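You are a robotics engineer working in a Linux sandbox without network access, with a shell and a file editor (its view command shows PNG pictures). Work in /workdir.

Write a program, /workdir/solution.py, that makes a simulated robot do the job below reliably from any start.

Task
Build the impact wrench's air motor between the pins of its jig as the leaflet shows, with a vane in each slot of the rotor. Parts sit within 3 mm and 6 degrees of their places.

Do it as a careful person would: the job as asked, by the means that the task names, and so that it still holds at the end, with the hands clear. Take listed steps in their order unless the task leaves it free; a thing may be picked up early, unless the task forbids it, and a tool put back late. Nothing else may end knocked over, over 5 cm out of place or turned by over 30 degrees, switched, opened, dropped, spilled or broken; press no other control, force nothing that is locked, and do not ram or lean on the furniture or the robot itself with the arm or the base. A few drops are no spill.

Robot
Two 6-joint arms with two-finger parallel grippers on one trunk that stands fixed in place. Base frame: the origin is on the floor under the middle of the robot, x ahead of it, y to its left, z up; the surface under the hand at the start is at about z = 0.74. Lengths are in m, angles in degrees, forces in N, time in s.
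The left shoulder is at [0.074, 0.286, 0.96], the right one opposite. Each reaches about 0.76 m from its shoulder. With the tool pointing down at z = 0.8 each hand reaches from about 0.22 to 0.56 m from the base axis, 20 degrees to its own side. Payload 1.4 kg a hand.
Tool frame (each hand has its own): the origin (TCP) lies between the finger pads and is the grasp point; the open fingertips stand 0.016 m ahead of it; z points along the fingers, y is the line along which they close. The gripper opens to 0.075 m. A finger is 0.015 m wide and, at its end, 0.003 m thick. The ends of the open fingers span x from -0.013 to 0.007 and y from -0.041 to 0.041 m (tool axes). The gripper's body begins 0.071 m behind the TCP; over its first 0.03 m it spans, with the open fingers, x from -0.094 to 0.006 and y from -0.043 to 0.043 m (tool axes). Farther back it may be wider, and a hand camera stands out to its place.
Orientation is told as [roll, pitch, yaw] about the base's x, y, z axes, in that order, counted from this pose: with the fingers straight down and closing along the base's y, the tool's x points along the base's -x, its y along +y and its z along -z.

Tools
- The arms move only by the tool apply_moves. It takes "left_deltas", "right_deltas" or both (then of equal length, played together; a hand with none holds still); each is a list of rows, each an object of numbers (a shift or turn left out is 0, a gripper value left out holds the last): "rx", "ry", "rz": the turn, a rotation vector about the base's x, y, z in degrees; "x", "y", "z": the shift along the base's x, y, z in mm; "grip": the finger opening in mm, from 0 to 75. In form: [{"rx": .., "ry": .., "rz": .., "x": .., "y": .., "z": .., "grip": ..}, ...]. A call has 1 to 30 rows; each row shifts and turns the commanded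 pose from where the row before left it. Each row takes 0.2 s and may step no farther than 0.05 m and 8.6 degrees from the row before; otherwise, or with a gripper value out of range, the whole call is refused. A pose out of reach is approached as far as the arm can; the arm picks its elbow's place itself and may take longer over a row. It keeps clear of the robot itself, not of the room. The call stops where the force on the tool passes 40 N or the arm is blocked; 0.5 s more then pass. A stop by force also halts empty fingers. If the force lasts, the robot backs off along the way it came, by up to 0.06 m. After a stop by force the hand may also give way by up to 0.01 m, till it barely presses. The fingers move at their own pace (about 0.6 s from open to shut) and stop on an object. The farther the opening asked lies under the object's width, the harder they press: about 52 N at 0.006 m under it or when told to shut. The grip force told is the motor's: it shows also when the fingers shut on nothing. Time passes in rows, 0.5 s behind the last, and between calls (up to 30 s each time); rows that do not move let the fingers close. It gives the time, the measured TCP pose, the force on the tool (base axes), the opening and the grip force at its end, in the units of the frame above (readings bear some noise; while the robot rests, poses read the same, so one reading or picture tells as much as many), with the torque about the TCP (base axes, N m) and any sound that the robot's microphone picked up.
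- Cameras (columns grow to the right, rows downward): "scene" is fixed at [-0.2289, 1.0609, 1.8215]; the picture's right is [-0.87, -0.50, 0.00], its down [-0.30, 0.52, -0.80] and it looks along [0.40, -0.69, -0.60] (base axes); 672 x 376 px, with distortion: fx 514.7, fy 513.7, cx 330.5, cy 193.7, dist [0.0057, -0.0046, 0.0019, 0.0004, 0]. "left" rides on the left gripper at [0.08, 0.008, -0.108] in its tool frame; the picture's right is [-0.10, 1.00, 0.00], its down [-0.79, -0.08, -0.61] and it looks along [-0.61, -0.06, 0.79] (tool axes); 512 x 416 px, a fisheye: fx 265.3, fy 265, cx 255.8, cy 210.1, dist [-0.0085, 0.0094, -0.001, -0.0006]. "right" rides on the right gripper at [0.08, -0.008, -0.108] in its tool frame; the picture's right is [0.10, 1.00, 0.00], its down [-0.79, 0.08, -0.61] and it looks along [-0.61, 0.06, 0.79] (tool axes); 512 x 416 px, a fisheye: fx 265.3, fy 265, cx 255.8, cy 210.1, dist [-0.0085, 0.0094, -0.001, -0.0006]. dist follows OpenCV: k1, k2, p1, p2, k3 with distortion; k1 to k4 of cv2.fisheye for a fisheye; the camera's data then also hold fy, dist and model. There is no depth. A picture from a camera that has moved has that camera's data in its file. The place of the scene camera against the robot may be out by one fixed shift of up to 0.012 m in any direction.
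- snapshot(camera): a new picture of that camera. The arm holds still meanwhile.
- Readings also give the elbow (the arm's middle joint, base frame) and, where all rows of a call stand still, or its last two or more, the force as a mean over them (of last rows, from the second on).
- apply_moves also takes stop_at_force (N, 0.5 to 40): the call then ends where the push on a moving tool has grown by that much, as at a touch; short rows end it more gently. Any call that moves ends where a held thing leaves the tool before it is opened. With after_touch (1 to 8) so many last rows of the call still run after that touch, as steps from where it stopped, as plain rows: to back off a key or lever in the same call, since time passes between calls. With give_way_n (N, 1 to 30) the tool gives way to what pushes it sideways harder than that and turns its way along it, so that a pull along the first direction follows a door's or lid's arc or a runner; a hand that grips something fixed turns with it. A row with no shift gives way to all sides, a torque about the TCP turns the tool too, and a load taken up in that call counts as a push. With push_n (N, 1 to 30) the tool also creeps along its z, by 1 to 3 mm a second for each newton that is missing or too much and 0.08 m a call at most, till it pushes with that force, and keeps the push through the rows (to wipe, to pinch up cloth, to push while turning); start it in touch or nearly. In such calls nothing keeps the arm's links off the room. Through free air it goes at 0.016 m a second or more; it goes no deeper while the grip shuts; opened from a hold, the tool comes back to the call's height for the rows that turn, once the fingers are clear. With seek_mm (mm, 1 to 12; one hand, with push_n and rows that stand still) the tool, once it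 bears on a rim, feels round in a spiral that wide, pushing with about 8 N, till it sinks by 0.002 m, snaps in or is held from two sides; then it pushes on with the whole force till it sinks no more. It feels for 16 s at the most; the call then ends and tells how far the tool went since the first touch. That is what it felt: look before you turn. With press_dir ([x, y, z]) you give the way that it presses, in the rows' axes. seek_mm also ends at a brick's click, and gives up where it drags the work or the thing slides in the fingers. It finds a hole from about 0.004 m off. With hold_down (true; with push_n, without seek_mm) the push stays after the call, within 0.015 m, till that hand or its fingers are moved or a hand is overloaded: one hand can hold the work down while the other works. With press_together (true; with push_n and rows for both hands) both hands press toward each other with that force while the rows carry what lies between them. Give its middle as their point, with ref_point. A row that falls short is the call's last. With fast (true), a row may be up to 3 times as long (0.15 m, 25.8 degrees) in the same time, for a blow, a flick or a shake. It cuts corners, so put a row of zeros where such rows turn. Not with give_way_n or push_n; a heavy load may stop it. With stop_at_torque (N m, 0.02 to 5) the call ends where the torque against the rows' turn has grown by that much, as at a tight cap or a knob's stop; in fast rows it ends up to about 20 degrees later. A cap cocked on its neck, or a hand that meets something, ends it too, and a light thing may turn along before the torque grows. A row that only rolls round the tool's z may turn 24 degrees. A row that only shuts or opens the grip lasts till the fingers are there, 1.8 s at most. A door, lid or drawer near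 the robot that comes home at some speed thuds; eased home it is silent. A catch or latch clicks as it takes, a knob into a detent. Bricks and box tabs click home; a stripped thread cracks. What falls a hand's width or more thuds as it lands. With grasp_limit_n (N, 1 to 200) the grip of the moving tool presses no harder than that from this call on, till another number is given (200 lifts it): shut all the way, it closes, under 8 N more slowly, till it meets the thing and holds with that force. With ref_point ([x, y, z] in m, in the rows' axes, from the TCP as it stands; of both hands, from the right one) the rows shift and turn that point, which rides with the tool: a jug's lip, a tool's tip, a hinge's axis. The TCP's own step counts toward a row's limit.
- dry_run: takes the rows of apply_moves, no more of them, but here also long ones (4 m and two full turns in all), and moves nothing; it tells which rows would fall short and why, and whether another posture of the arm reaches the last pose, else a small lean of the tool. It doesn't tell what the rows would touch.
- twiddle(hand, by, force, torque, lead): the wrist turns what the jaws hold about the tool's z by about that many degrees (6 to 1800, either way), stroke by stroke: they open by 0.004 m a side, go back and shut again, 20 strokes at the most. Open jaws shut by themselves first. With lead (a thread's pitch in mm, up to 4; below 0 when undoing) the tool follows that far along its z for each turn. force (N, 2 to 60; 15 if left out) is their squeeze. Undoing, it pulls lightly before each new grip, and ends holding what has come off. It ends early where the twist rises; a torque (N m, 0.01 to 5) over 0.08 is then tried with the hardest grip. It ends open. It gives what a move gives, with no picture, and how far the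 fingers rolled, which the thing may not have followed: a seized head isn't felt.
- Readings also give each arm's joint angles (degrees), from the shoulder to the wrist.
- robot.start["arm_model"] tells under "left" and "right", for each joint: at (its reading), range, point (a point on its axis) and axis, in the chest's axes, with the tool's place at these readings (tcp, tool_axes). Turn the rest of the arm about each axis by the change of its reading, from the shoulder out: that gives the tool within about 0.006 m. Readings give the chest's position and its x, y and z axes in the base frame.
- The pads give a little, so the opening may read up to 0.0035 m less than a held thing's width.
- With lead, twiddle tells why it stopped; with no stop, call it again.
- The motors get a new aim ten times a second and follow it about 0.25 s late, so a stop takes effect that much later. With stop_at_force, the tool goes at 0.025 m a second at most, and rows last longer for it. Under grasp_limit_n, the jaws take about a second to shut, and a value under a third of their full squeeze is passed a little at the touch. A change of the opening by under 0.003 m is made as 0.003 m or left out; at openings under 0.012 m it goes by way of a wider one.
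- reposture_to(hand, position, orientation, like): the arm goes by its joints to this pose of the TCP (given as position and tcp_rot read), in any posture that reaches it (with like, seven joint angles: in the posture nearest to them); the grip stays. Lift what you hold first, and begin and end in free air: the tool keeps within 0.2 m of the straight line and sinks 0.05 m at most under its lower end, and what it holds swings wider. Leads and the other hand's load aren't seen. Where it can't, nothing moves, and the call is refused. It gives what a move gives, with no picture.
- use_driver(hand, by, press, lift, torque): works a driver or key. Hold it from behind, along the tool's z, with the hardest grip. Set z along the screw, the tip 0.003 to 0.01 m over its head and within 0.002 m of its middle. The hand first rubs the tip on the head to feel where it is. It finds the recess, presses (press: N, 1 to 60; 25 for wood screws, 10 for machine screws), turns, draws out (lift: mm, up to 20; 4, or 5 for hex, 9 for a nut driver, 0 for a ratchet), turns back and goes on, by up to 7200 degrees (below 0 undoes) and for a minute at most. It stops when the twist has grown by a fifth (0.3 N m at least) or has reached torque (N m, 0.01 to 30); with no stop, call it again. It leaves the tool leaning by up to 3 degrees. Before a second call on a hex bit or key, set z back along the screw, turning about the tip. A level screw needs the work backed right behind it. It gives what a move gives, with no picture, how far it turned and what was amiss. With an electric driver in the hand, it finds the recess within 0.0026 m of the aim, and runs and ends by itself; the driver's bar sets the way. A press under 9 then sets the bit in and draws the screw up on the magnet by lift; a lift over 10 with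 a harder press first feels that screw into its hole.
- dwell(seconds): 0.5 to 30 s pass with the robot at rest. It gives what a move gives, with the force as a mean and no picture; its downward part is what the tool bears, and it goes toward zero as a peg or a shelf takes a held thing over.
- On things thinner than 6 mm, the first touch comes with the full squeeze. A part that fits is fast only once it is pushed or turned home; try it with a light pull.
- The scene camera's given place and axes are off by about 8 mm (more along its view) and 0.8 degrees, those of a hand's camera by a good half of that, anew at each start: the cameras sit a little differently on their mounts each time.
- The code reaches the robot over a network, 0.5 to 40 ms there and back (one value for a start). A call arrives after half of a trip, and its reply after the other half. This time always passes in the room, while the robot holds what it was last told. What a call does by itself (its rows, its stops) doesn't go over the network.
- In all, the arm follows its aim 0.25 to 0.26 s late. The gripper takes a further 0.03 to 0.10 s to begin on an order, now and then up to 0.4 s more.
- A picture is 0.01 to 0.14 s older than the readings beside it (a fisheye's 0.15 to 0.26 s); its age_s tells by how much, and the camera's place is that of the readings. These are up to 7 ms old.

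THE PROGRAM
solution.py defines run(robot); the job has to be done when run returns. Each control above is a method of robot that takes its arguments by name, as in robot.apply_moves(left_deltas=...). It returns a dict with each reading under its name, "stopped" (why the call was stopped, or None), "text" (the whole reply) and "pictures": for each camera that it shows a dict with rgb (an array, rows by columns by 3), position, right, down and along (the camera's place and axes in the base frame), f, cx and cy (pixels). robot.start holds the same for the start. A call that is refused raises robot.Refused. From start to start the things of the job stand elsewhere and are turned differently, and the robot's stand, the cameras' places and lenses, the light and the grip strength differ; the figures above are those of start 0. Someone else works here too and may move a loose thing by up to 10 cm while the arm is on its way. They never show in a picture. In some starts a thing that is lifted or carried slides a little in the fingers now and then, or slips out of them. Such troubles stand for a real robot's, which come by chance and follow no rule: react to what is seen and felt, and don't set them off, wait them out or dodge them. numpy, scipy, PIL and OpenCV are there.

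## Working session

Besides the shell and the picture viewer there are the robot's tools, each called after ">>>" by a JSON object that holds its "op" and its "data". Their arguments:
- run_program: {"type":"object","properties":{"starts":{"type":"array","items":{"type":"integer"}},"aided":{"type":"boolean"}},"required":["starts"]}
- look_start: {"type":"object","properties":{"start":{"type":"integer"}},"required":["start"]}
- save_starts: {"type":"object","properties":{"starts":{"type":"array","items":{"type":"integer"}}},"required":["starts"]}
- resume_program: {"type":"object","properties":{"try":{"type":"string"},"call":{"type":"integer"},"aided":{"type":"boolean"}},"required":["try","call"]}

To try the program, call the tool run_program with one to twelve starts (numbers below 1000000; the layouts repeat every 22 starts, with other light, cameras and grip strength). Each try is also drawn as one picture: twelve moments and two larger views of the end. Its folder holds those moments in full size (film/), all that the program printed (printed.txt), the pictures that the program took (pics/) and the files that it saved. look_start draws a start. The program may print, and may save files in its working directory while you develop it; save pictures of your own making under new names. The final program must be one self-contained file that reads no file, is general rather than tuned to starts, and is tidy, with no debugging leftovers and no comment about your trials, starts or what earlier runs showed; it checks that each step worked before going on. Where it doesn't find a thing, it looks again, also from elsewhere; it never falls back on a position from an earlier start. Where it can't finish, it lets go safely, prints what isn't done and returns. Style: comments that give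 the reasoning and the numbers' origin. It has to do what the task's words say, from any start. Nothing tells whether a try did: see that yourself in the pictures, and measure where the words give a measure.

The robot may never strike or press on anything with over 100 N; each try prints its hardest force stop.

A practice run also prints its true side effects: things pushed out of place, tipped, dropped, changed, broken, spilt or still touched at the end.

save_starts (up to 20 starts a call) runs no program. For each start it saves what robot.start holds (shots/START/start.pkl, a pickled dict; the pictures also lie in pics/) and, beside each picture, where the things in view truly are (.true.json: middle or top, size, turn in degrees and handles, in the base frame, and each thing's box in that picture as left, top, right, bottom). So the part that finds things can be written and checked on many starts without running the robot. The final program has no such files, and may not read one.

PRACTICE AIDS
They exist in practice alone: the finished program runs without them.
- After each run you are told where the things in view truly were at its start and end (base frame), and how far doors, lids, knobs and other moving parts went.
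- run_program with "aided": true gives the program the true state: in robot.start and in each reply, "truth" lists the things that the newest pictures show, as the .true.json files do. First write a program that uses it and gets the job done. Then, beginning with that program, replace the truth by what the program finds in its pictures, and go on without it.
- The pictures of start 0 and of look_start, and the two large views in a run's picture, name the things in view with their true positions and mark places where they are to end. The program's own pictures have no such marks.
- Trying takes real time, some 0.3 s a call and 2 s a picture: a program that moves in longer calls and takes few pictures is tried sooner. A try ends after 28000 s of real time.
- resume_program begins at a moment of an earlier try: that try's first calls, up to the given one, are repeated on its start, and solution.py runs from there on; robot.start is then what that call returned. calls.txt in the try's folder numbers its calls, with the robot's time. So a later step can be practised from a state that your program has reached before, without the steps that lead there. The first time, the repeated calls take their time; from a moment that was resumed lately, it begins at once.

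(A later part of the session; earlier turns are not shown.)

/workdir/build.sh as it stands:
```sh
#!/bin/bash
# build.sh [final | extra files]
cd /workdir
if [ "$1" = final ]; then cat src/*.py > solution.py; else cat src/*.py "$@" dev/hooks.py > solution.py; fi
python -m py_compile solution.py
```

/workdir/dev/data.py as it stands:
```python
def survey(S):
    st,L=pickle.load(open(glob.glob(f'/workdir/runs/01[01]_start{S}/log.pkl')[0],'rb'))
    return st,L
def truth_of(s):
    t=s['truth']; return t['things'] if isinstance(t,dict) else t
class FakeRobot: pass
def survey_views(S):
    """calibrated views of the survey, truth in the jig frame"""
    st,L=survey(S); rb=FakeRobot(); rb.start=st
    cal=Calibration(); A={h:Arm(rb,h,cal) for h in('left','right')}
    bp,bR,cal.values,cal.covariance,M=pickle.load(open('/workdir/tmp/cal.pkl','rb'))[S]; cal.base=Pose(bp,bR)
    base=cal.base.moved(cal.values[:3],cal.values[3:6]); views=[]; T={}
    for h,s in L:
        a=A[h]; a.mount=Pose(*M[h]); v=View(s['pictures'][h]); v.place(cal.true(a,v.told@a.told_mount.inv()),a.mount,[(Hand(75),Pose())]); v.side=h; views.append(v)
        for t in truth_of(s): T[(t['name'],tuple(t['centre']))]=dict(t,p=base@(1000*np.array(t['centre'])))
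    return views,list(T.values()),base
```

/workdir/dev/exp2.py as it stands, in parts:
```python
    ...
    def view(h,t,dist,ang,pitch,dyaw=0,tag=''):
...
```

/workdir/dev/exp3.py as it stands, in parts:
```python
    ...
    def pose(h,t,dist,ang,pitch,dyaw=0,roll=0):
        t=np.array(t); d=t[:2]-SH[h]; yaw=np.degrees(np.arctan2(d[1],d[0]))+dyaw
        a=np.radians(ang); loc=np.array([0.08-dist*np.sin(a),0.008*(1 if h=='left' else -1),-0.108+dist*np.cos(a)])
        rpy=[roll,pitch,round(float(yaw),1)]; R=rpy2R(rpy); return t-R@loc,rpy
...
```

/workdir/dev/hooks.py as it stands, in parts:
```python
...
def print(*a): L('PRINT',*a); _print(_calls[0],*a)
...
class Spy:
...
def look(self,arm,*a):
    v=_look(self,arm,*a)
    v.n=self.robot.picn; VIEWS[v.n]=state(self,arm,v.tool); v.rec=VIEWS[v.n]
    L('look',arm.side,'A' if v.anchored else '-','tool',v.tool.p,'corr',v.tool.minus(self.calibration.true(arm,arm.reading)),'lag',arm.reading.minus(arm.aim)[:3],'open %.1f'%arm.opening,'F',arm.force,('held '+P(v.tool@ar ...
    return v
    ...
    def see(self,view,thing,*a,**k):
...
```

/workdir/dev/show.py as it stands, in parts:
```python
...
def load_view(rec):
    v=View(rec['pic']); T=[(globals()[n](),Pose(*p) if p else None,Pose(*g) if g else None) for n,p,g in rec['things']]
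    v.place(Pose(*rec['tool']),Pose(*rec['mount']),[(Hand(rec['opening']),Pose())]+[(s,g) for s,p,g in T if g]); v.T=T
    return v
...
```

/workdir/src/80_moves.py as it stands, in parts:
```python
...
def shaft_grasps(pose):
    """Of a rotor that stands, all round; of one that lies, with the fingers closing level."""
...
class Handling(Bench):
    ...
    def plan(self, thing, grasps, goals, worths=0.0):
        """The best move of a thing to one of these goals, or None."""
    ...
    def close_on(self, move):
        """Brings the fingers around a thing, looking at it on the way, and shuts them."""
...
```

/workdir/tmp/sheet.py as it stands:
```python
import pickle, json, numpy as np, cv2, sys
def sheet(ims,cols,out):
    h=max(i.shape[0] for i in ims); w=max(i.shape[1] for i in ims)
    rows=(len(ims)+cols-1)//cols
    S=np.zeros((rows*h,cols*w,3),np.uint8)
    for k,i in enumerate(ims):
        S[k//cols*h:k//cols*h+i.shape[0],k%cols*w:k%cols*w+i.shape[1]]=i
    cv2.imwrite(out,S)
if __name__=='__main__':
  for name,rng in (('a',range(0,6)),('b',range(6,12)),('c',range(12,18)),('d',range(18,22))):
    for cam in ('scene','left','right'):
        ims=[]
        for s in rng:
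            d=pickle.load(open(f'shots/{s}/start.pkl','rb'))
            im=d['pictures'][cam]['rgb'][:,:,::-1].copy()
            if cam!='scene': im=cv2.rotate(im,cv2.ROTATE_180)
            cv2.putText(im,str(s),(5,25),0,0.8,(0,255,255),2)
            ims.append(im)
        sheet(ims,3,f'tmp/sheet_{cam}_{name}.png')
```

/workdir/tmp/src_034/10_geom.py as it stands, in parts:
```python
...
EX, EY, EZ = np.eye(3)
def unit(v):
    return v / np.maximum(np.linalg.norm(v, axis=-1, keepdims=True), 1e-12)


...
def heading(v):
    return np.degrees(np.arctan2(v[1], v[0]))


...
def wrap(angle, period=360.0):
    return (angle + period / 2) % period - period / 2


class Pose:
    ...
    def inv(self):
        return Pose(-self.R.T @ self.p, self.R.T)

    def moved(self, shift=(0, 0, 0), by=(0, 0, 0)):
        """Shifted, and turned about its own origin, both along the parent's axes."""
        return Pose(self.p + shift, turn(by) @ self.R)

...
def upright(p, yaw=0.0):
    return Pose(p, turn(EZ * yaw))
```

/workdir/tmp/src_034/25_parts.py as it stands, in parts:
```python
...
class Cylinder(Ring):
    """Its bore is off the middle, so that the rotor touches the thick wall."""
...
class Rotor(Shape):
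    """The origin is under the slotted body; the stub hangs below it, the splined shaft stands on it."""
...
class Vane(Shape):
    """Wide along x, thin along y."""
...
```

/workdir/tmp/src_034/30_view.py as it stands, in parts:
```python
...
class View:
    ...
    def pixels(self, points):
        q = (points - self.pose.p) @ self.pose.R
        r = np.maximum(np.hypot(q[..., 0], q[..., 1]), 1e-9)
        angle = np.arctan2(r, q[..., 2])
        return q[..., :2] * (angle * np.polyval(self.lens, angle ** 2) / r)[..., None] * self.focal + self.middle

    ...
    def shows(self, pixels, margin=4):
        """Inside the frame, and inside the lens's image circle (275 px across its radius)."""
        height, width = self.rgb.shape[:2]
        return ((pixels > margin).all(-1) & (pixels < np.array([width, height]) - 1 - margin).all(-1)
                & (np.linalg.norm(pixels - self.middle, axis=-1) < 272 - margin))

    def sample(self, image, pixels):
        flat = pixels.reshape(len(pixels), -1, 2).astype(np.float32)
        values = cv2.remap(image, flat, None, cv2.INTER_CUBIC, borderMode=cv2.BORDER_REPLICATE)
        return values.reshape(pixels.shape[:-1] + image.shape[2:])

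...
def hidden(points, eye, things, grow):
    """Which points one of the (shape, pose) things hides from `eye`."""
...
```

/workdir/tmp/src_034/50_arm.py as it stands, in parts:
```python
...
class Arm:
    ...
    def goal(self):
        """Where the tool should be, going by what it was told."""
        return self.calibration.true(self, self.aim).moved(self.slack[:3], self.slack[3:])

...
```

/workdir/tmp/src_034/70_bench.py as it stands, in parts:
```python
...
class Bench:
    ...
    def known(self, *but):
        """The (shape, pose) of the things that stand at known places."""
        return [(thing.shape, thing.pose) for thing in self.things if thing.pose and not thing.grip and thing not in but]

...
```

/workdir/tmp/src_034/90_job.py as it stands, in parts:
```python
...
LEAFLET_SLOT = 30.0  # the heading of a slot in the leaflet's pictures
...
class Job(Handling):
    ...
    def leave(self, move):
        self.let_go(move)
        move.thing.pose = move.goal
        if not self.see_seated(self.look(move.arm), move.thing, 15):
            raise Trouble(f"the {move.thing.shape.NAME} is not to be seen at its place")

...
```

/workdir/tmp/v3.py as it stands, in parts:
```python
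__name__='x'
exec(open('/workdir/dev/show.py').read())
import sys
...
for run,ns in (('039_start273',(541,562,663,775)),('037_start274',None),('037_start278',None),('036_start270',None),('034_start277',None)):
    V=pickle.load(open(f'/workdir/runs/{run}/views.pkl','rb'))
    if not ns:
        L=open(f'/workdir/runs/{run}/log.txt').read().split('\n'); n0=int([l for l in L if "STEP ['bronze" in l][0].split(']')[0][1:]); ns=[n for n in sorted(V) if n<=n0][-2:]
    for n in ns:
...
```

```bash
cd /workdir && cat src/80_moves.py dev/hooks.py dev/show.py
```

```text
# ---------------------------------------------------------------- taking things up and setting them down

class Grasps:
    """Ways to hold a thing: tool poses (p, R) in its frame, and what each is worth beforehand.

    `place` gives the middle of the pads' ends for each lean, as (back from the axis, height).
    `width` is what the fingers meet, `opening` how wide they come, `lift` how far up they are clear of it.
    """

    def __init__(self, shape, yaws, leans, places, width, opening, lift):
        rows = [(yaw, lean, *place) for yaw in yaws for lean in leans for place in places(lean)]
        self.yaw, self.lean, back, height = np.array(rows, float).T
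        self.R = attitude(self.yaw, self.lean)
        self.p = np.outer(height, EZ) - back[:, None] * (attitude(self.yaw, 0) @ -EX) - PAD * self.R[..., 2]
        clear = Hand(opening, whole=True).gap((shape.points - self.p[:, None]) @ self.R).min(1) > 1
        self.worth = np.where(clear, -0.15 * np.abs(self.lean - 15) - 0.5 * np.abs(back), -np.inf)
        self.width, self.opening, self.lift = width, opening, lift
        self.release = min(OPEN, max(width + 9, 13))  # under 12 mm the fingers go by way of a wider opening

    def tools(self, pose, which):
        return pose @ self.p[which], pose.R @ self.R[which]

    def holds(self, arm):
        """The pads give a little, so the opening reads less than the width."""
        return max(self.width - 3.5, 0.8) < arm.opening < self.width + 1


def tip_drop(lean):
    """How far the fingers' lowest corner lies below the middle of the pads' ends."""
    return 5 * np.cos(np.radians(lean)) + 6.5 * np.abs(np.sin(np.radians(lean)))


def ring_grasps(shape):
    """Across the outside, away from the notches; an end plate with the fingertips 2 mm above its underside."""
    yaws = [yaw for yaw in range(0, 360, 6) if abs(wrap(yaw - 90, 180)) > 27]
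    places = lambda lean: [(0, max(2 + tip_drop(lean), shape.HEIGHT - 13))]
    grasps = Grasps(shape, yaws, range(0, 51, 5), places, 2 * shape.RADIUS, OPEN, 35)
    grasps.worth -= 0.2 * np.maximum(np.abs(wrap(grasps.yaw, 180)) - 40, 0)  # a notch shows best when it faces the camera
    grasps.worth -= np.maximum(grasps.lean - 40, 0)  # leaning farther, the camera gets too low to see the top
    return grasps


def shaft_grasps(pose):
    """Of a rotor that stands, all round; of one that lies, with the fingers closing level."""
    yaws, leans = range(0, 360, 10), range(0, 51, 5)
    if pose.tilt > 20:
        yaws, leans = [heading(-pose.R[2])], range(40, 66, 5)
    grasps = Grasps(Rotor(), yaws, leans, lambda lean: [(0, 52)], 2 * Rotor.SHAFT_R, 34, 30)
    grasps.worth -= np.maximum(grasps.lean - 45, 0)  # leaning farther, the camera gets too low to see into the cylinder
    return grasps


def lying_grasps(shape, pose):
    """Of a round thing that lies: from above, either way round, with the pads' ends a little past its axis.
    First by the body; a rotor then by the shaft, for when its body lies against something."""
    leans = [side * lean for side in (1, -1) for lean in range(40, 141, 5)]
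    holds = [(shape.RADIUS, 2, (14, 20, 26), 45)] + [(Rotor.SHAFT_R, 5, (52,), 35)] * isinstance(shape, Rotor)
    for radius, past, heights, lift in holds:
        places = lambda lean: [(-past * np.sign(lean), height) for height in heights]
        grasps = Grasps(shape, heading(pose.R[2]) + np.array([0, 180]), leans, places, 2 * radius, min(OPEN, 2 * radius + 24), lift)
        grasps.worth += 0.15 * (np.abs(grasps.lean - 15) - np.abs(np.abs(grasps.lean) - 90))
        yield grasps


def vane_grasps():
    """By the faces, at the top, so that most of it can go into its slot."""
    places = lambda lean: [(back, Vane.HEIGHT - 5) for back in (-4.5, -3, -1.5, 0, 1.5, 3)]
    return Grasps(Vane(), [0, 180], range(5, 51, 5), places, 2 * Vane.HALF_Y, 24, 28)


class Move:
    """A plan: this arm takes the thing with the tool at `grasp` in the thing's frame, and brings it to `goal`."""

    def __init__(self, arm, thing, grasps, which, goal, merit):
        self.arm, self.thing, self.grasps, self.goal, self.merit = arm, thing, grasps, goal, merit
        self.grasp = Pose(grasps.p[which], grasps.R[which])


class Handling(Bench):
    def rate(self, arm, thing, grasps, poses, which, openings, lift):
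        """How well the grasps `which` (columns) suit a thing at each of some poses (rows)."""
        merits = np.full((len(poses), len(which)), -np.inf)
        if which.any():
            p, R = (np.concatenate(parts) for parts in zip(*(grasps.tools(pose, which) for pose in poses)))
            merits[:, which] = self.ease(arm, p, R, openings, [0, lift], self.known(thing)).reshape(len(poses), -1)
        return merits

    def taking(self, arm, thing, grasps, starts, which):
        """The camera, too, should have a free view of the thing."""
        merits = grasps.worth + self.rate(arm, thing, grasps, starts, which & (grasps.worth > -np.inf), [grasps.opening], grasps.lift + 10)
        eyes = grasps.p + grasps.R @ arm.mount.p
        return merits - [40 * hidden(start @ eyes, start @ (EZ * thing.shape.HEIGHT), self.known(thing), 0) for start in starts]

    def setting(self, arm, thing, grasps, goals, which):
        lift = max(grasps.lift, OVER_ALL - (goals[0] @ thing.shape.points)[:, 2].min())
        return self.rate(arm, thing, grasps, goals, which, [grasps.width, grasps.release], 40 if thing.holder is self.jig else lift)

    def plan(self, thing, grasps, goals, worths=0.0):
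        """The best move of a thing to one of these goals, or None."""
        # Away from the jig, heights are seen to some mm only.
        start, moves = max(thing.pose, on_table(thing.shape, thing.pose), key=lambda pose: pose.p[2]), []
        for arm in self.arms:
            taking = self.taking(arm, thing, grasps, [start], True)[0]
            merits = self.setting(arm, thing, grasps, goals, taking > -np.inf) + taking + np.reshape(worths, (-1, 1))
            goal, grasp = np.unravel_index(merits.argmax(), merits.shape)
            moves.append(Move(arm, thing, grasps, grasp, goals[goal], merits.max()))
        return max((move for move in moves if move.merit > -np.inf), key=lambda move: move.merit, default=None)

    def plan_stopover(self, thing, grasps, stops, later_grasps, goals):
        """A move to one of these poses on the table; best to one from which a single move leads to a goal."""
        onward = np.full(len(stops), -100.0)
        for arm in self.arms:
            setting = self.setting(arm, thing, later_grasps, goals, later_grasps.worth > -np.inf).max(0)
            onward = np.maximum(onward, (self.taking(arm, thing, later_grasps, stops, setting > -np.inf) + setting).max(1))
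        return self.plan(thing, grasps, stops, onward)

    def close_on(self, move):
        """Brings the fingers around a thing, looking at it on the way, and shuts them."""
        arm, thing, grasps = move.arm, move.thing, move.grasps
        planned, name = thing.pose, thing.shape.NAME
        self.travel(arm, (thing.pose @ move.grasp).moved(EZ * grasps.lift))
        arm.fingers(grasps.opening)
        for lift, within in ((10, 0), (0, 1.3), (0, 1.3), (0, 2), (0, 2.8), (None, 4)):
            view = self.look(arm)
            if not self.see(view, thing, 8 if lift else 4) or np.abs(thing.pose.minus(planned)).max() > 15:
                raise Trouble(f"the {name} is not where it was")
            # To follow a fallen thing's turn about its axis would only tilt the fingers' line.
            level_R = turn_onto(planned.R[:, 2], thing.pose.R[:, 2]) @ planned.R
            target = Pose(thing.pose.p, level_R if planned.tilt > 10 else thing.pose.R) @ move.grasp
            miss = np.abs(target.minus(view.tool))
            if miss[:3].max() < within and miss[3:].max() < max(within, 3):
                break
            if lift is None or arm.reading.p[2] > arm.aim.p[2] + 9:
                raise Trouble(f"the hand doesn't get to the {name}")
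            if lift:
                arm.move(target.moved(EZ * lift))
            else:
                arm.come_down(target)
        for opening in (grasps.release, grasps.release, grasps.opening):  # fingers that stop short get a new try
            arm.fingers(0)
            if grasps.holds(arm):
                break
            arm.fingers(opening)
        else:
            raise Trouble(f"the fingers missed the {name}")
        # The pads have centred it between them.
        grip = view.tool.inv() @ thing.pose
        arm.held, arm.squeezed = thing, arm.opening
        thing.grip = grip.moved(-EY * (grip @ (EZ * (move.grasp @ (EZ * PAD))[2]))[1])

    def pick(self, move):
        self.close_on(move)
        move.thing.holder = None
        move.arm.move(move.arm.goal.moved(EZ * (move.grasps.lift + 10)), pace=6)

    def let_go(self, move):
        arm, thing = move.arm, move.thing
        thing.pose, thing.grip, arm.held = arm.goal @ thing.grip, None, None
        arm.fingers(move.grasps.release)
        arm.move(arm.goal.moved(EZ * move.grasps.lift), pace=6)

    def set_down(self, move, pose):
        """On the table. The aim lies 3 mm too low, so that the thing surely bears on it."""
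        arm, thing = move.arm, move.thing
        self.travel(arm, pose.moved(EZ * 15) @ thing.grip.inv())
        self.look(arm)
        arm.move(pose.moved(-EZ * 3) @ thing.grip.inv(), pace=3)
        self.let_go(move)
        thing.pose = pose

    def miss(self, arm, base, target, load_free=True):
        """How far the held thing is from a pose in the frame of the thing `base`, along that pose's axes."""
        view = self.look(arm, load_free)
        if not self.see(view, base):
            raise Trouble(f"the {base.shape.NAME} is not to be seen")
        return ((base.pose @ target).inv() @ view.tool @ arm.held.grip).minus(Pose())

    def align(self, arm, base, target, within):
        """Brings the held thing to a pose in free air; `within` is what will do along its x and y."""
        slacks = []
        for attempt in range(6):
            arm.come_down(base.pose @ target @ arm.held.grip.inv())
            miss = self.miss(arm, base, target)
            if arm.reading.p[2] > arm.aim.p[2] + 5:  # in free air the tool comes to rest 4 mm above its aim at the most
                raise Trouble(f"the {arm.held.shape.NAME} bears on something")
            if (np.abs(miss) < np.r_[within, 1.5, 1, 1, 1.5] * (1 + 0.2 * attempt)).all():
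                return
            slacks.append(arm.slack)
            arm.slack = np.mean(slacks, axis=0)  # part of each miss is chance, which the next one won't repeat
        if np.abs(miss).max() > 2.5:
            raise Trouble(f"the hand doesn't bring the {arm.held.shape.NAME} to its place")

    def lower(self, arm, base, target, wiggle=()):
        """Lowers the held thing to a pose; tells how far from that it stays, along the pose's axes.

        The arm gives by about 1 mm per newton up and down, so a thing that stands on a rim bears on it lightly,
        and a wiggle (shifts along the thing's x and y, and turns about its z) lets it find the opening.
        An outstretched arm that gives also slides outward, by up to 0.8 mm for each mm.
        """
        steps = [(0, 0, 0), *wiggle, (0, 0, 0)]
        arm.move(*(base.pose @ target @ upright((x, y, 0), yaw) @ arm.held.grip.inv() for x, y, yaw in steps), pace=4, turning=2)
        slack = arm.slack
        miss = self.miss(arm, base, target, load_free=False)[:3]
        arm.slack = slack  # what holds the thing back is no error of the arm's
        if np.hypot(*miss[:2]) > 4.5 + 0.6 * max(miss[2], 0):
            raise Trouble(f"the {arm.held.shape.NAME} has gone down beside its place")
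        return miss

    def enter(self, arm, base, rim, within, *patterns):
        """Starts the held thing into an opening; `rim` is its pose where it meets that.
        Pictures tell least about the distance from the camera, so later tries aim a little nearer and farther."""
        for size, farther in ((4, 0), (5, -1.5), (6, 1.5)):
            sight = unit((base.pose @ rim.p - arm.goal @ arm.mount.p) * [1, 1, 0])
            aim = rim.moved(farther * sight @ base.pose.R)
            self.align(arm, base, aim.moved(EZ * 3), within)
            slid = np.zeros(3)
            for wiggle in [np.zeros((0, 3))] + [pattern(size) for pattern in patterns]:
                miss = self.lower(arm, base, aim.moved(-EZ * 7), wiggle - slid)
                if miss[2] < 3.5:
                    return
                slid = miss * [1, 1, 0]
        raise Trouble(f"the {arm.held.shape.NAME} doesn't go in")

    def seat(self, arm, base, goal):
        """Lowers the held thing till it is at its goal; each further try aims lower, and so presses harder."""
        for beyond, wiggle in ((0, ()), (3, ()), (3, spiral(2.5)), (6, spiral(4))):
            if self.lower(arm, base, goal.moved(-EZ * beyond), wiggle)[2] < 2.5 + beyond:
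                return
        raise Trouble(f"the {arm.held.shape.NAME} doesn't go down to its seat")


def spiral(size):
    """Friction and backlash swallow the first 2 mm of a wiggle."""
    return [(*(radius * level(36 * step)[:2]), 0.6 * radius * np.sin(0.4 * step))
            for step, radius in enumerate(np.linspace(1.5, size, int(10 * size)))]


def zigzag(size):
    return [(0, y, 0) for x, y, yaw in spiral(size)]


def twist(size):
    return [(0, 0, share * size) for share in (0.5, -0.5, 1, -1)]

# ---- development hooks (not part of the final program)
import pickle, time, traceback, builtins, os, glob
np.set_printoptions(precision=1,suppress=True,linewidth=170)
_log=open('log.txt','w'); _n=[0]; _t0=time.process_time(); _calls=[0]
def L(*a):
    builtins.print(f'[{_calls[0]}]',*a,file=_log,flush=True)
_print=print
def print(*a): L('PRINT',*a); _print(_calls[0],*a)
_names={'black end plate':'black','motor cylinder':'cyl','slotted rotor':'rotor','bronze end plate':'bronze','fibre vane':'vane','vane rack':'rack'}
TRUTH={}
class Spy:
    def __init__(s,r): s.r=r; s.start=r.start; s.Refused=r.Refused; s.truth=None
    def __getattr__(s,n):
        f=getattr(s.r,n)
        def g(**k):
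            _calls[0]+=1; o=f(**k)
            for l in o.get('text','').split('\n'):
                if 'short' in l or 'reach' in l: L('TEXT',l[:200])
            if o.get('stopped') or 'sound' in o.get('text','').lower() or 'hear' in o.get('text','').lower(): L('STOP/SOUND',n,o.get('stopped'),[l for l in o['text'].split('\n') if 'sound' in l.lower() or 'hear' in l.lower()])
            if n=='snapshot':
                s.pic=o['pictures'][k['camera']]; s.picn=_calls[0]; t=o.get('truth')
                if t: TRUTH[s.picn]=[(_names[x['name']],*np.round(1000*np.array(x['centre'])).astype(int).tolist(),int(x['yaw']),int(x['tilt'])) for x in (t['things'] if isinstance(t,dict) else t) if x['name'] in _names]
            return o
        return g
VIEWS={}
def P(p): return f'{p.p} y{p.yaw:.1f} t{p.tilt:.1f}' if p else 'None'
_look=Bench.look
def look(self,arm,*a):
    v=_look(self,arm,*a)
    v.n=self.robot.picn; VIEWS[v.n]=state(self,arm,v.tool); v.rec=VIEWS[v.n]
    L('look',arm.side,'A' if v.anchored else '-','tool',v.tool.p,'corr',v.tool.minus(self.calibration.true(arm,arm.reading)),'lag',arm.reading.minus(arm.aim)[:3],'open %.1f'%arm.opening,'F',arm.force,('held '+P(v.tool@arm.held.grip)) if arm.held else '')
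    return v
def things_of(b): return [(type(t.shape).__name__,(t.pose.p,t.pose.R) if t.pose else None,(t.grip.p,t.grip.R) if t.grip else None) for t in b.things]
def state(b,arm,tool):
    return dict(pic=b.robot.pic,side=arm.side,tool=(tool.p,tool.R),mount=(arm.mount.p,arm.mount.R),opening=arm.opening,things=things_of(b))
Bench.look=look
def seeing(name):
    f=getattr(Bench,name)
    def see(self,view,thing,*a,**k):
        before=thing.pose; ok=f(self,view,thing,*a,**k)
        if thing is self.jig or name=='see' and thing.holder is self.jig: return ok
        if thing.holder is self.rack:
            if not ok: L('  see vane False')
            return ok
        L(' ',name,thing.shape.NAME,ok,'%.2f/%d'%(_last[0].score,_last[0].count),P(thing.pose if ok else _last[0].pose),'moved',thing.pose.minus(before) if before and ok else '')
        if hasattr(view,'rec'): view.rec['things']=things_of(self)
        return ok
    setattr(Bench,name,see)
seeing('see'); seeing('see_seated')
_last=[None]; _locate=locate
def locate(*a,**k):
    _last[0]=_locate(*a,**k); return _last[0]
_find=Bench.find
def find(self,thing,*a):
    ok=_find(self,thing,*a); L('find',thing.shape.NAME,ok,P(thing.pose) if ok else '','cpu %.0f'%(time.process_time()-_t0))
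    if thing is self.leaflet or not ok:
        for k,v in enumerate(self.overview): VIEWS[10000*self.surveys+k]=dict(pic=v.pic,side='',tool=(v.tool.p,v.tool.R),mount=((v.tool.inv()@v.pose).p,(v.tool.inv()@v.pose).R),opening=75,things=things_of(self))
    return ok
Bench.find=find
_ff=find_fallen
def find_fallen(views,shape,spot,known):
    t=time.process_time(); f=_ff(views,shape,spot,known); L('  fallen',shape.NAME,[v.n for v in views],'spot',spot.p,'%.2f'%f.score,P(f.pose),'head %.0f'%heading(f.pose.R[:,2]),'%.0fs'%(time.process_time()-t)); return f
_vi=View.__init__
def vi(self,pic): _vi(self,pic); self.pic=pic
View.__init__=vi
_mg=Bench.measure_grip
def mg(self,view,thing,others):
    before=thing.grip; _mg(self,view,thing,others)
    f=fit(view,thing.shape,thing.grip,play_in_grip(thing),others,(1.2,)); L('  grip %.2f/%d'%(f.score,f.count),thing.grip.minus(before))
Bench.measure_grip=mg
_sf=shows_filled
def shows_filled(view,pose,known):
    r=_sf(view,pose,known); L('  slot %.0f'%pose.yaw,r); return r
_plan=Handling.plan
def plan(self,thing,*a,**k):
    t=time.process_time(); m=_plan(self,thing,*a,**k)
    def att(T): z=T.R[:,2]; yaw=heading(np.cross(T.R[:,1],EZ)); return f'yaw {yaw:.0f} lean {np.degrees(np.arctan2(z@level(yaw),-z[2])):.0f}'
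    if m: L('plan',thing.shape.NAME,m.arm.side,'merit %.0f'%m.merit,'pick',att(thing.pose@m.grasp),'set',att(m.goal@m.grasp),'goal',P(m.goal),'%.1fs'%(time.process_time()-t))
    else: L('plan',thing.shape.NAME,'none %.1fs'%(time.process_time()-t))
    return m
Handling.plan=plan
def traced(cls,name):
    f=getattr(cls,name)
    def g(self,*a,**k):
        L('>>',name,*[P(x) if isinstance(x,Pose) else x for x in a if isinstance(x,(Pose,int,float))])
        try: r=f(self,*a,**k)
        except Trouble as e: L('<< TROUBLE',name,e); raise
        if name=='lower': L('<<',name,'%.1f'%r[2])
        return r
    setattr(cls,name,g)
for _m in ('align','lower','let_go','close_on','set_down','enter','seat'): traced(Handling,_m)
_miss=Handling.miss
def miss(self,*a,**k):
    m=_miss(self,*a,**k); L('  miss',m); return m
Handling.miss=miss
# checkpoints: tmp/resume.txt names one to go on from
class _Pk(pickle.Pickler):
    def persistent_id(s,o):
        if isinstance(o,type) and globals().get(o.__name__) is o and o.__module__==Pose.__module__: return o.__name__
        if isinstance(o,Spy): return '@robot'
        if isinstance(o,View): return '@view'
class _Un(pickle.Unpickler):
    def persistent_load(s,i): return s.robot if i=='@robot' else None if i=='@view' else globals()[i]
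_step=Job.step
def step(self):
    with open(f'ck{_calls[0]}.pkl','wb') as f: _Pk(f).dump(self.__dict__)
    L('STEP',self.missing()[:1],len(self.missing()),'doubt' if self.in_doubt else ''); _step(self)
Job.step=step
_ji=Job.__init__
def ji(self,robot):
    if robot.start['time_s']>0.5:
        f=open('/workdir/tmp/resume.txt').read().strip(); u=_Un(open(f,'rb')); u.robot=robot; self.__dict__.update(u.load()); _calls[0]=int(os.path.basename(f)[2:-4])
    else: _ji(self,robot)
Job.__init__=ji
_run=run
def run(robot):
    try: _run(Spy(robot))
    except BaseException:
        L(traceback.format_exc()); _print(traceback.format_exc()[-600:])
    finally:
        L('cpu %.0f'%(time.process_time()-_t0)); pickle.dump(VIEWS,open('views.pkl','wb')); pickle.dump(TRUTH,open('truth.pkl','wb'))
_fg=Arm.fingers
def fg(self,o):
    _fg(self,o)
    if o==0: L('  shut at %.1f'%self.opening)
Arm.fingers=fg
# show.py run cols size which [zoom] : overlays of looks. which: comma list of call numbers or a:b ; zoom: class name to crop round
exec(open('/workdir/dev/common.py').read())
def load_view(rec):
    v=View(rec['pic']); T=[(globals()[n](),Pose(*p) if p else None,Pose(*g) if g else None) for n,p,g in rec['things']]
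    v.place(Pose(*rec['tool']),Pose(*rec['mount']),[(Hand(rec['opening']),Pose())]+[(s,g) for s,p,g in T if g]); v.T=T
    return v
def draw(v,size,zoom=None,marks=True):
    items=[]; crop=[0,0,512,416]; hand=v.hand; known=[(s,p) for s,p,g in v.T if p and not g]; pts=[]
    for s,p,g in v.T:
        if g: v.hand=hand[:1]; e=placed(visible_edges(v,s,v.tool@g,known),v.tool@g); v.hand=hand
        elif p: e=placed(visible_edges(v,s,p,[k for k in known if k[0] is not s]),p)
        else: continue
        if len(e):
            items.append(e)
            if zoom and (type(s).__name__ in zoom.split('+') or 'held' in zoom and g): pts.append(v.pixels(e[:,:3]))
    if zoom and zoom[0].isdigit(): crop=[int(x) for x in zoom.split(',')]
    elif pts:
        a=np.vstack(pts); c=(a.min(0)+a.max(0))/2; r=np.ptp(a,axis=0).max()/2+15
        crop=[*np.maximum(c-r,0).astype(int),*np.minimum(c+r,[512,416]).astype(int)]
    return overlay(v,items if marks else [],size,crop)
if __name__=='__main__':
    ims=[]
    for run in sys.argv[1].split(','):
        V=pickle.load(open(glob.glob(f'/workdir/runs/*{run}/views.pkl')[-1],'rb')); w=sys.argv[4]
        ns=[n for n in V if int(w.split(':')[0])<=n<=int(w.split(':')[1])] if ':' in w else [int(x) for x in w.split(',')]
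        for n in ns:
            im=draw(load_view(V[n]),int(sys.argv[3]),sys.argv[5] if len(sys.argv)>5 and sys.argv[5]!='-' else None,len(sys.argv)<7); cv2.putText(im,f'{run[-6:]}:{n}',(4,14),0,.5,(0,255,255),1); ims.append(im)
    sheet(ims,int(sys.argv[2]),'/workdir/tmp/a.png')
```

```bash
cd /workdir && cat runs/039_start273/printed.txt | head -40; cat tmp/v2.py; cat dev/common.py; ls runs | tail -30
```

```text
541 plain   29:12.5   90:15.0  153:13.4  210:13.9  266:14.0  325:15.8
562 plain   28:17.0   90:14.0  153:13.4  210:13.9  266:14.0  324:13.6
580 plain   30:13.9   90:15.0  153:13.4  210:13.9  266:14.0  326:14.4
601 plain   28:14.8   90:15.0  153:13.4  210:13.9  266:14.0  326:14.4
622 plain   28:14.8   90:15.0  153:13.4  210:13.9  266:14.0  324:13.6
643 plain   28:14.8   90:15.0  150:13.9  207:13.4  266:14.0  326:14.4
663 slow   31:17.5   90:15.0  148:13.0  209:12.5  270:14.0  328:15.3
683 slow   28:17.0   90:15.0  151:12.5  209:12.5  270:14.0  326:14.4
706 slow   27:15.7   90:15.0  151:12.5  209:12.5  270:14.0  330:13.9
729 slow   30:13.9   90:15.0  151:12.5  207:13.4  266:13.0  328:13.0
752 slow   27:13.4   90:15.0  148:13.0  207:13.4  270:13.0  328:13.0
775 slow   29:12.5   90:14.0  148:13.0  207:13.4  270:13.0  329:11.7
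796 fast   29:12.5   90:12.0  148:13.0  210:13.9  270:14.0  328:13.0
817 fast   29:12.5   90:13.0  151:12.5  210:13.9  270:14.0  330:13.9
838 fast   30:13.9   90:14.0  148:13.0  210:13.9  270:14.0  330:13.9
859 fast   30:13.9   90:15.0  148:13.0  207:13.4  270:13.0  330:13.9
880 fast   30:13.9   90:14.0  148:13.0  210:13.9  270:14.0  330:13.9
901 fast   30:13.9   90:14.0  148:13.0  210:13.9  270:14.0  330:13.9
924 lift   28:14.8   90:15.0  148:13.0  210:13.9  270:14.0  330:13.9
947 lift   28:14.8   90:15.0  150:13.9  210:13.9  266:14.0  330:13.9
970 lift   28:14.8   90:15.0  148:13.0  210:13.9  270:14.0  330:13.9
993 lift   28:14.8   90:15.0  153:13.4  210:13.9  266:14.0  330:13.9
1016 lift   28:14.8   90:15.0  150:13.9  207:13.4  266:14.0  326:14.4
1039 lift   32:15.3   90:16.0  150:13.9  207:13.4  266:14.0  330:13.9
1042 the air motor is built
import pickle,glob,sys,numpy as np
for f in sys.argv[1:]:
    T=pickle.load(open(f'runs/{f}/truth.pkl','rb')); prev=None; print(f)
    cs=[x[1:3] for n in T for x in T[n] if x[0] in('cyl','black') and x[3] in (788,762)]; c=np.median(cs,0)
    for n in sorted(T):
        t=T[n]
        v=[x for x in t if x[0]=='vane' and np.hypot(x[1]-c[0],x[2]-c[1])<22 and x[3]<792]
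        s=' '.join('%4.0f:%.1f/%d'%z for z in sorted((np.degrees(np.arctan2(x[2]-c[1],x[1]-c[0])),np.hypot(x[1]-c[0],x[2]-c[1]),x[5]) for x in v))
        if v and s!=prev and len(v)>=(prev or '').count(':'): print('  ',n,s); prev=s
import sys, glob, pickle, json, os
sys.path.insert(0,'/workdir/tmp'); sys.path.insert(0,'/workdir/dev')
from sheet import sheet
for _f in sorted(glob.glob('/workdir/src/*.py')): exec(compile(open(_f).read(),_f,'exec'))
exec(open('/workdir/dev/data.py').read())
np.set_printoptions(precision=2,suppress=True,linewidth=170)
def overlay(view,items,sc=3,crop=None,gamma=0.7,rot=True,pad=25):
    """items: list of world edge arrays"""
    pts=[view.pixels(e[:,:3]) for e in items]
    if crop is None:
        a=np.vstack(pts); lo=np.maximum(a.min(0)-pad,0).astype(int); hi=np.minimum(a.max(0)+pad,[512,416]).astype(int); crop=[*lo,*hi]
    im=(255*(view.rgb[crop[1]:crop[3],crop[0]:crop[2],::-1]/255)**gamma).astype(np.uint8)
    if sc is None or sc>20: sc=min(8,(sc or 600)/max(im.shape[:2]))
    im=cv2.resize(im,None,fx=sc,fy=sc,interpolation=cv2.INTER_CUBIC)
    cols=[(0,0,255),(255,0,255),(255,255,0),(0,255,255),(0,255,0),(255,0,0)]
    for k,p in enumerate(pts):
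        for q in p: cv2.circle(im,tuple((((q-crop[:2]+.5)*sc-.5)*16).astype(int)),14,cols[k%6],-1,cv2.LINE_AA,4)
    return cv2.rotate(im,cv2.ROTATE_180) if rot else im
from kin import rpy2R
def mount0(h):
    sg=1 if h=='left' else -1
    return Pose([80,7.7*sg,-108.3],Rotation.from_matrix(np.array([[-97*sg,995,0],[-787,-77*sg,-612],[-609,-60*sg,791]]).T/1000).as_matrix())
def fit_dims(cls,names,obs,iters=(2,1.5,1.5,1.2,1.2,1.2),prior=.5):
    """obs: list of [view, pose, others]"""
    def make(d):
        s=cls.__new__(cls); s.__dict__.update(zip(names,d)); s.__init__(); return s
    d=np.array([getattr(cls,n) for n in names],float)
    for reach in iters:
        H=np.eye(len(d))*prior; g=np.zeros(len(d)); K=[]; rs=[]; sh=make(d); shs=[make(d+1e-4*e) for e in np.eye(len(d))]
        for v,pose,others in obs:
            eye=pose.inv()@v.pose.p; e=sh.edges(eye); P=pose@e[:,:3]
            keep=v.shows(v.pixels(P))&~hidden(P,v.pose.p,[(sh,pose)],-.3)&~hidden(P,v.pose.p,others,.8)
            off,B,clear=edge_equations(v,placed(e,pose),pose.p,reach); w=np.sqrt(clear)*keep/(1+(off/(.4*reach))**2)
            def dP(s):
                e2=s.edges(eye)
                return ((e2[:,:3]-e[:,:3])@pose.R.T/1e-4*B[:,:3]).sum(1) if len(e2)==len(e) else np.zeros(len(e))
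            A=np.column_stack([dP(s) for s in shs])*w[:,None]; B=B*w[:,None]; r=off*w; rs.append(off[keep&(clear>.6)])
            Bi=np.linalg.solve(B.T@B+np.eye(6)*.2,B.T); Ap=A-B@Bi@A; H+=Ap.T@Ap; g+=Ap.T@(r-B@Bi@r); K.append((A,Bi,r))
        dd=np.linalg.solve(H,g); d=d+dd
        for o,(A,Bi,r) in zip(obs,K): y=Bi@(r-A@dd); o[1]=o[1].moved(y[:3],y[3:])
    print(cls.__name__,dict(zip(names,d.round(2).tolist())),'med',np.median(np.abs(np.concatenate(rs))).round(3))
    return make(d)
033_start256
033_start257
033_start258
034_start259
034_start260
034_start261
034_start262
034_start263
034_start264
034_start277
034_start299
035_start299
036_start265
036_start266
036_start267
036_start268
036_start269
036_start270
036_start271
036_start272
037_start273
037_start274
037_start275
037_start276
037_start278
037_start279
037_start280
037_start281
038_start5
039_start273
```

```bash
cd /workdir && cat > tmp/v4.py <<'EOF'
__name__='x'
exec(open('/workdir/dev/show.py').read())
def strip(v,pose,k=10):
    x=np.arange(3*k,28*k)/k; y=np.arange(-3.5*k,3.5*k)/k
    P=pose@(x[None,:,None]*EX+y[:,None,None]*EY+EZ*40); px=v.pixels(P).astype(np.float32)
    im=cv2.remap(v.rgb,px,None,cv2.INTER_CUBIC).clip(0,255)
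    return (255*(im/255)**0.7).astype(np.uint8)[...,::-1].copy()
rows=[]
for run,ns in (('039_start273',(541,562,663,683,775,796)),('037_start274',None),('037_start278',None),('036_start270',None),('034_start277',None),('036_start266',None),('036_start267',None)):
    V=pickle.load(open(f'/workdir/runs/{run}/views.pkl','rb'))
    if not ns:
        L=open(f'/workdir/runs/{run}/log.txt').read().split('\n'); n0=int([l for l in L if "STEP ['bronze" in l][0].split(']')[0][1:]); ns=[n for n in sorted(V) if n<=n0][-1:]
    for n in ns:
        v=load_view(V[n]); pose=[p for s,p,g in v.T if isinstance(s,Rotor)][0]; e=v.pose.p-EZ*68
        row=[]
        for k in range(6):
            way=30+60*k; p=pose@upright((0,0,0),round((way-pose.yaw)/60)*60); im=strip(v,p)
            for r in (6.4,17.8): im[:6,int((r-3)*10)]=(0,255,255)
            cv2.putText(im,'%s:%d %.0f az%.0f el%.0f'%(run[-3:],n,p.yaw,heading(e),np.degrees(np.arcsin(unit(e)[2]))),(3,66),0,0.4,(255,255,0)); row.append(np.pad(im,((0,3),(0,3),(0,0))))
        rows.append(np.hstack(row))
cv2.imwrite('/workdir/tmp/a.png',np.vstack(rows))
EOF
python tmp/v4.py
```

```text
(no output)
```

View /workdir/tmp/a.png

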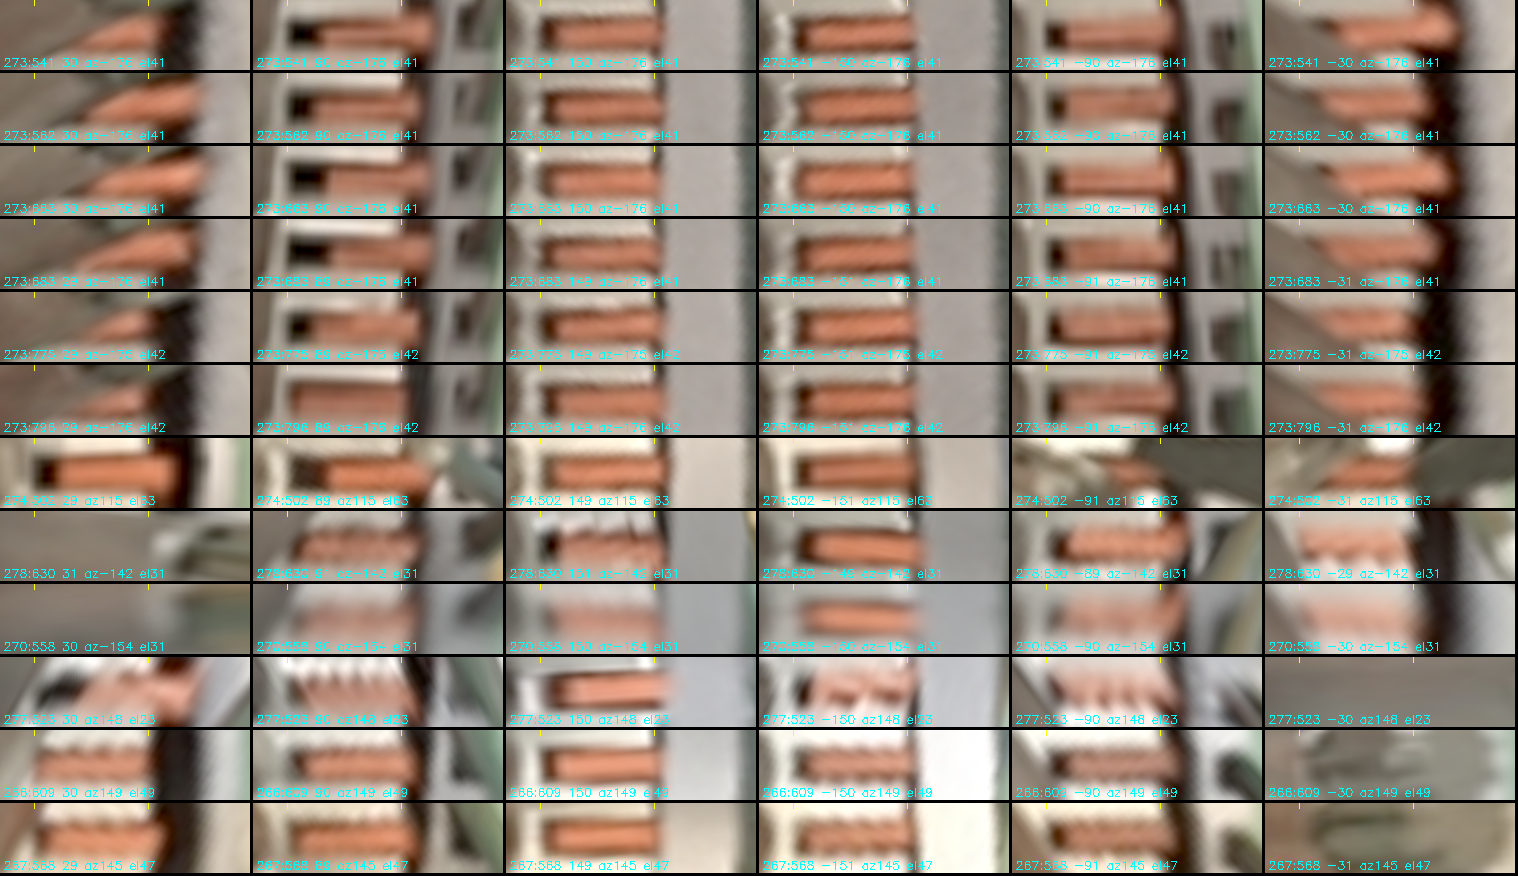

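```bash
cd /workdir && cat > dev/vm.py <<'EOF'
def slid_out(view, pose, known):
    radii = np.arange(15.5, 25, 0.1)
    points = pose @ np.array([[(r, y, Rotor.HEIGHT) for y in (-0.6, 0, 0.6)] for r in radii])
    if not view.shows(view.pixels(points)).all() or hidden(points[:, 1] + EZ * 0.5, view.pose.p, view.hand + known, 0.3).any():
        return None
    red, green, _ = view.sample(view.rgb, view.pixels(points)).mean(1).T
    fall = (red - green)[:-10] - (red - green)[10:]
    return radii[5 + fall.argmax()] - Rotor.SLOT_R - 2 * Vane.HALF_X
EOF
cat > tmp/v5.py <<'EOF'
__name__='x'
exec(open('/workdir/dev/show.py').read()); exec(open('/workdir/dev/vm.py').read())
for run in sys.argv[1:]:
    V=pickle.load(open(f'/workdir/runs/{run}/views.pkl','rb')); T=pickle.load(open(f'/workdir/runs/{run}/truth.pkl','rb'))
    ns=[int(l.split()[0]) for l in open(f'/workdir/runs/{run}/printed.txt') if ':' in l]
    for n in ns:
        v=load_view(V[n]); pose=[p for s,p,g in v.T if isinstance(s,Rotor)][0]; known=[(s,p) for s,p,g in v.T if p and not g]
        out=[slid_out(v,pose@upright((0,0,0),round((30+60*k-pose.yaw)/60)*60),known) for k in range(6)]
        t=T[n]; c=np.array([x[1:3] for x in t if x[0]=='rotor'][0]); vv=sorted((np.degrees(np.arctan2(x[2]-c[1],x[1]-c[0]))%360,np.hypot(x[1]-c[0],x[2]-c[1])) for x in t if x[0]=='vane')
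        print(n,' '.join('%5.1f'%(o+11.9) if o is not None else '    -' for o in out),'|',' '.join('%5.1f'%r for a,r in vv),'| rotor',pose.p[:2],'%.1f'%pose.yaw,c)
EOF
python tmp/v5.py 039_start273
```

```text
541  13.4     -  13.3  12.9     -  16.4 |  12.5  15.0  13.4  13.9  14.0  15.8 | rotor [-0.73 -0.6 ] 150.0 [501   5]
562  17.0     -  13.2  13.0     -  13.6 |  17.9  14.0  12.5  13.0  14.0  14.4 | rotor [-0.71 -0.29] -150.5 [500   5]
580  14.5     -  13.2  13.0     -  14.5 |  13.9  15.0  13.4  13.9  14.0  14.4 | rotor [-0.67 -0.48] -91.1 [501   5]
601  14.6     -  12.9  13.2     -  14.4 |  15.3  16.0  13.9  13.4  13.0  13.9 | rotor [-0.84 -0.56] -29.7 [501   4]
622  14.9     -  13.1  12.9     -  13.5 |  14.8  15.0  13.4  13.9  14.0  13.6 | rotor [-0.67 -0.37] 28.9 [501   5]
643  14.6     -  13.5  13.2     -  14.5 |  14.8  15.0  13.9  13.4  14.0  14.4 | rotor [-0.62 -0.31] 89.0 [501   5]
663  16.8     -  12.8  12.8     -  15.7 |  17.5  15.0  13.0  12.5  14.0  15.3 | rotor [-0.57 -0.12] 149.8 [501   5]
683  16.7     -  13.0  12.9     -  14.4 |  17.0  15.0  12.5  12.5  14.0  14.4 | rotor [-0.58 -0.23] -150.6 [501   5]
706  15.5     -  12.8  12.8     -  13.9 |  15.7  15.0  12.5  12.5  14.0  13.9 | rotor [-0.54 -0.47] -90.3 [501   5]
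729  13.7     -  12.9  12.6     -  13.8 |  13.9  15.0  12.5  13.4  13.0  13.0 | rotor [-0.56 -0.26] -30.7 [501   5]
752  13.2     -  13.1  13.1     -  12.4 |  13.4  15.0  13.0  13.4  13.0  13.0 | rotor [-0.51 -0.08] 28.9 [501   5]
775  12.3     -  13.1  13.2     -  12.0 |  12.5  14.0  13.0  13.4  13.0  11.7 | rotor [-0.43 -0.27] 89.5 [501   5]
796  12.1     -  13.3  12.9     -  13.2 |  12.5  12.0  13.0  13.9  14.0  13.0 | rotor [-0.38 -0.32] 148.7 [501   5]
817  13.5     -  13.0  13.0     -  13.5 |  12.5  13.0  12.5  13.9  14.0  13.9 | rotor [-0.48 -0.21] -150.1 [501   5]
838  13.9     -  13.2  12.7     -  13.8 |  13.9  14.0  13.0  13.9  14.0  13.9 | rotor [-0.65 -0.21] -90.3 [501   5]
859  13.6     -  13.2  12.9     -  13.3 |  13.9  15.0  13.0  13.4  13.0  13.9 | rotor [-0.37 -0.25] -30.8 [501   5]
880  13.7     -  13.3  13.3     -  13.9 |  13.9  14.0  13.0  13.9  14.0  13.9 | rotor [-0.51 -0.28] 29.6 [501   5]
901  13.6     -  13.1  13.0     -  14.6 |  13.9  14.0  13.0  13.9  14.0  13.9 | rotor [-0.49 -0.18] 89.9 [501   5]
924  14.8     -  13.1  13.3     -  14.2 |  14.8  15.0  13.0  13.9  14.0  13.9 | rotor [-0.51 -0.19] 149.6 [501   5]
947  14.6     -  13.3  12.9     -  14.2 |  14.8  15.0  13.9  13.9  14.0  13.9 | rotor [-0.66 -0.17] -150.6 [501   5]
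970  14.8     -  13.2  13.2     -  14.2 |  14.8  15.0  13.0  13.9  14.0  13.9 | rotor [-0.48 -0.06] -90.3 [501   5]
993     -     -  13.0  12.8     -     - |  15.7  15.0  12.5  13.0  14.0  14.8 | rotor [-0.78 -0.25] -29.9 [500   5]
1016  15.1     -  13.1  12.8     -  14.5 |  15.7  15.0  13.0  12.5  14.0  15.3 | rotor [-0.83 -0.22] 29.8 [500   5]
1039     -     -  13.2  13.2     -     - |  16.1  16.0  13.0  12.5  14.0  14.8 | rotor [-0.81  0.13] 89.7 [500   5]
```

```bash
cd /workdir && cat > dev/vm.py <<'EOF'
def slid_out(view, pose, known):
    wall = Cylinder.BORE + Cylinder.BORE_AT[1] * np.cos(np.radians(pose.yaw))
    radii = np.arange(16.3, wall + 1.2, 0.1)
    points = pose @ np.array([[(r, y, Rotor.HEIGHT) for y in (-0.6, 0, 0.6)] for r in radii])
    if not view.shows(view.pixels(points)).all() or hidden(points[:, 1] + EZ * 0.5, view.pose.p, view.hand + known, 0.3).any():
        return None
    red, green, _ = view.sample(view.rgb, view.pixels(points)).mean(1).T
    fall = (red - green)[:-10] - (red - green)[10:]
    return radii[5 + fall.argmax()] - Rotor.SLOT_R - 2 * Vane.HALF_X
EOF
python tmp/v5.py 039_start273 | cut -c1-80
cat > dev/creep.py <<'EOF'
exec(open('/workdir/dev/vm.py').read())
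def radii(self,tag):
    v=self.look(self.move.arm); self.see(v,self.rotor); pose=self.rotor.pose
    out=[slid_out(v,pose@upright((0,0,0),round((30+60*k-pose.yaw)/60)*60),self.known()) for k in range(6)]
    print('%-8s'%tag,' '.join('%5.1f'%(o+11.9) if o is not None else '    -' for o in out),'|',pose.p[:2],'%.1f'%wrap(pose.yaw-30,60))
def turn2(self,angle,x0=0,x1=0,back=True,step=4):
    rotor=self.rotor
    move=self.plan(rotor,shaft_grasps(rotor.pose),[rotor.pose.moved(by=EZ*angle)]); self.move=move
    self.close_on(move); start=move.arm.goal@rotor.grip; g=rotor.grip.inv()
    if x0: move.arm.move(start.moved(EX*x0)@g,start.moved(EX*x0)@g,pace=2)
    move.arm.move(*(start.moved(EX*(x0+(x1-x0)*s),by=EZ*s*angle)@g for s in np.linspace(0,1,2+int(abs(angle)/step))),turning=8)
    self.leave(move)
def step_creep(self):
    for tag,k in (('+3>-3',(3,-3)),('-3>+3',(-3,3)),('0>-3',(0,-3)),('-3',(-3,-3)),('+3',(3,3)),('+5>-5',(5,-5)),('0',(0,0))):
        for i in range(5):
            turn2(self,wrap(LEAFLET_SLOT-self.rotor.pose.yaw,60)+60,*k); radii(self,tag)
    self.bronze.holder=self.jig
Job.step=step_creep
EOF
./build.sh dev/creep.py; cat tmp/resume.txt
```

```text
541  13.4  15.5  13.3  12.9  13.5  16.4 |  12.5  15.0  13.4  13.9  14.0  15.8 | 
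562  17.0  14.3  13.2  13.0  13.4  13.6 |  17.9  14.0  12.5  13.0  14.0  14.4 | 
580  14.5  15.5  13.2  13.0  13.7  14.5 |  13.9  15.0  13.4  13.9  14.0  14.4 | 
601  14.6  15.4  12.9  13.2  13.5  14.4 |  15.3  16.0  13.9  13.4  13.0  13.9 | 
622  14.9  15.4  13.1  12.9  13.4  13.5 |  14.8  15.0  13.4  13.9  14.0  13.6 | 
643  14.6  15.3  13.5  13.2  13.9  14.5 |  14.8  15.0  13.9  13.4  14.0  14.4 | 
663  16.8  15.1  12.8  12.8  13.5  15.7 |  17.5  15.0  13.0  12.5  14.0  15.3 | 
683  16.7  15.2  13.0  12.9  13.9  14.4 |  17.0  15.0  12.5  12.5  14.0  14.4 | 
706  15.5  15.5  12.8  12.8  13.4  13.9 |  15.7  15.0  12.5  12.5  14.0  13.9 | 
729  13.7  15.2  12.9  12.6  13.2  13.8 |  13.9  15.0  12.5  13.4  13.0  13.0 | 
752  13.2  15.1  13.1  13.1  13.1  12.4 |  13.4  15.0  13.0  13.4  13.0  13.0 | 
775  12.3  13.9  13.1  13.2  13.4  12.0 |  12.5  14.0  13.0  13.4  13.0  11.7 | 
796  12.1  12.9  13.3  12.9  13.6  13.2 |  12.5  12.0  13.0  13.9  14.0  13.0 | 
817  13.5  12.9  13.0  13.0  13.4  13.5 |  12.5  13.0  12.5  13.9  14.0  13.9 | 
838  13.9  13.6  13.2  12.7  13.6  13.8 |  13.9  14.0  13.0  13.9  14.0  13.9 | 
859  13.6  14.7  13.2  12.9  13.5  13.3 |  13.9  15.0  13.0  13.4  13.0  13.9 | 
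880  13.7  14.4  13.3  13.3  14.1  13.9 |  13.9  14.0  13.0  13.9  14.0  13.9 | 
901  13.6  14.4  13.1  13.0  13.9  14.6 |  13.9  14.0  13.0  13.9  14.0  13.9 | 
924  14.8  14.4  13.1  13.3  13.9  14.2 |  14.8  15.0  13.0  13.9  14.0  13.9 | 
947  14.6  15.1  13.3  12.9  14.3  14.2 |  14.8  15.0  13.9  13.9  14.0  13.9 | 
970  14.8  15.2  13.2  13.2  13.6  14.2 |  14.8  15.0  13.0  13.9  14.0  13.9 | 
993     -  15.4  13.0  12.8  13.9     - |  15.7  15.0  12.5  13.0  14.0  14.8 | 
1016  15.1  15.1  13.1  12.8  13.7  14.5 |  15.7  15.0  13.0  12.5  14.0  15.3 |
1039     -  15.2  13.2  13.2  14.0     - |  16.1  16.0  13.0  12.5  14.0  14.8 |
/workdir/runs/037_start273/ck519.pkl
```

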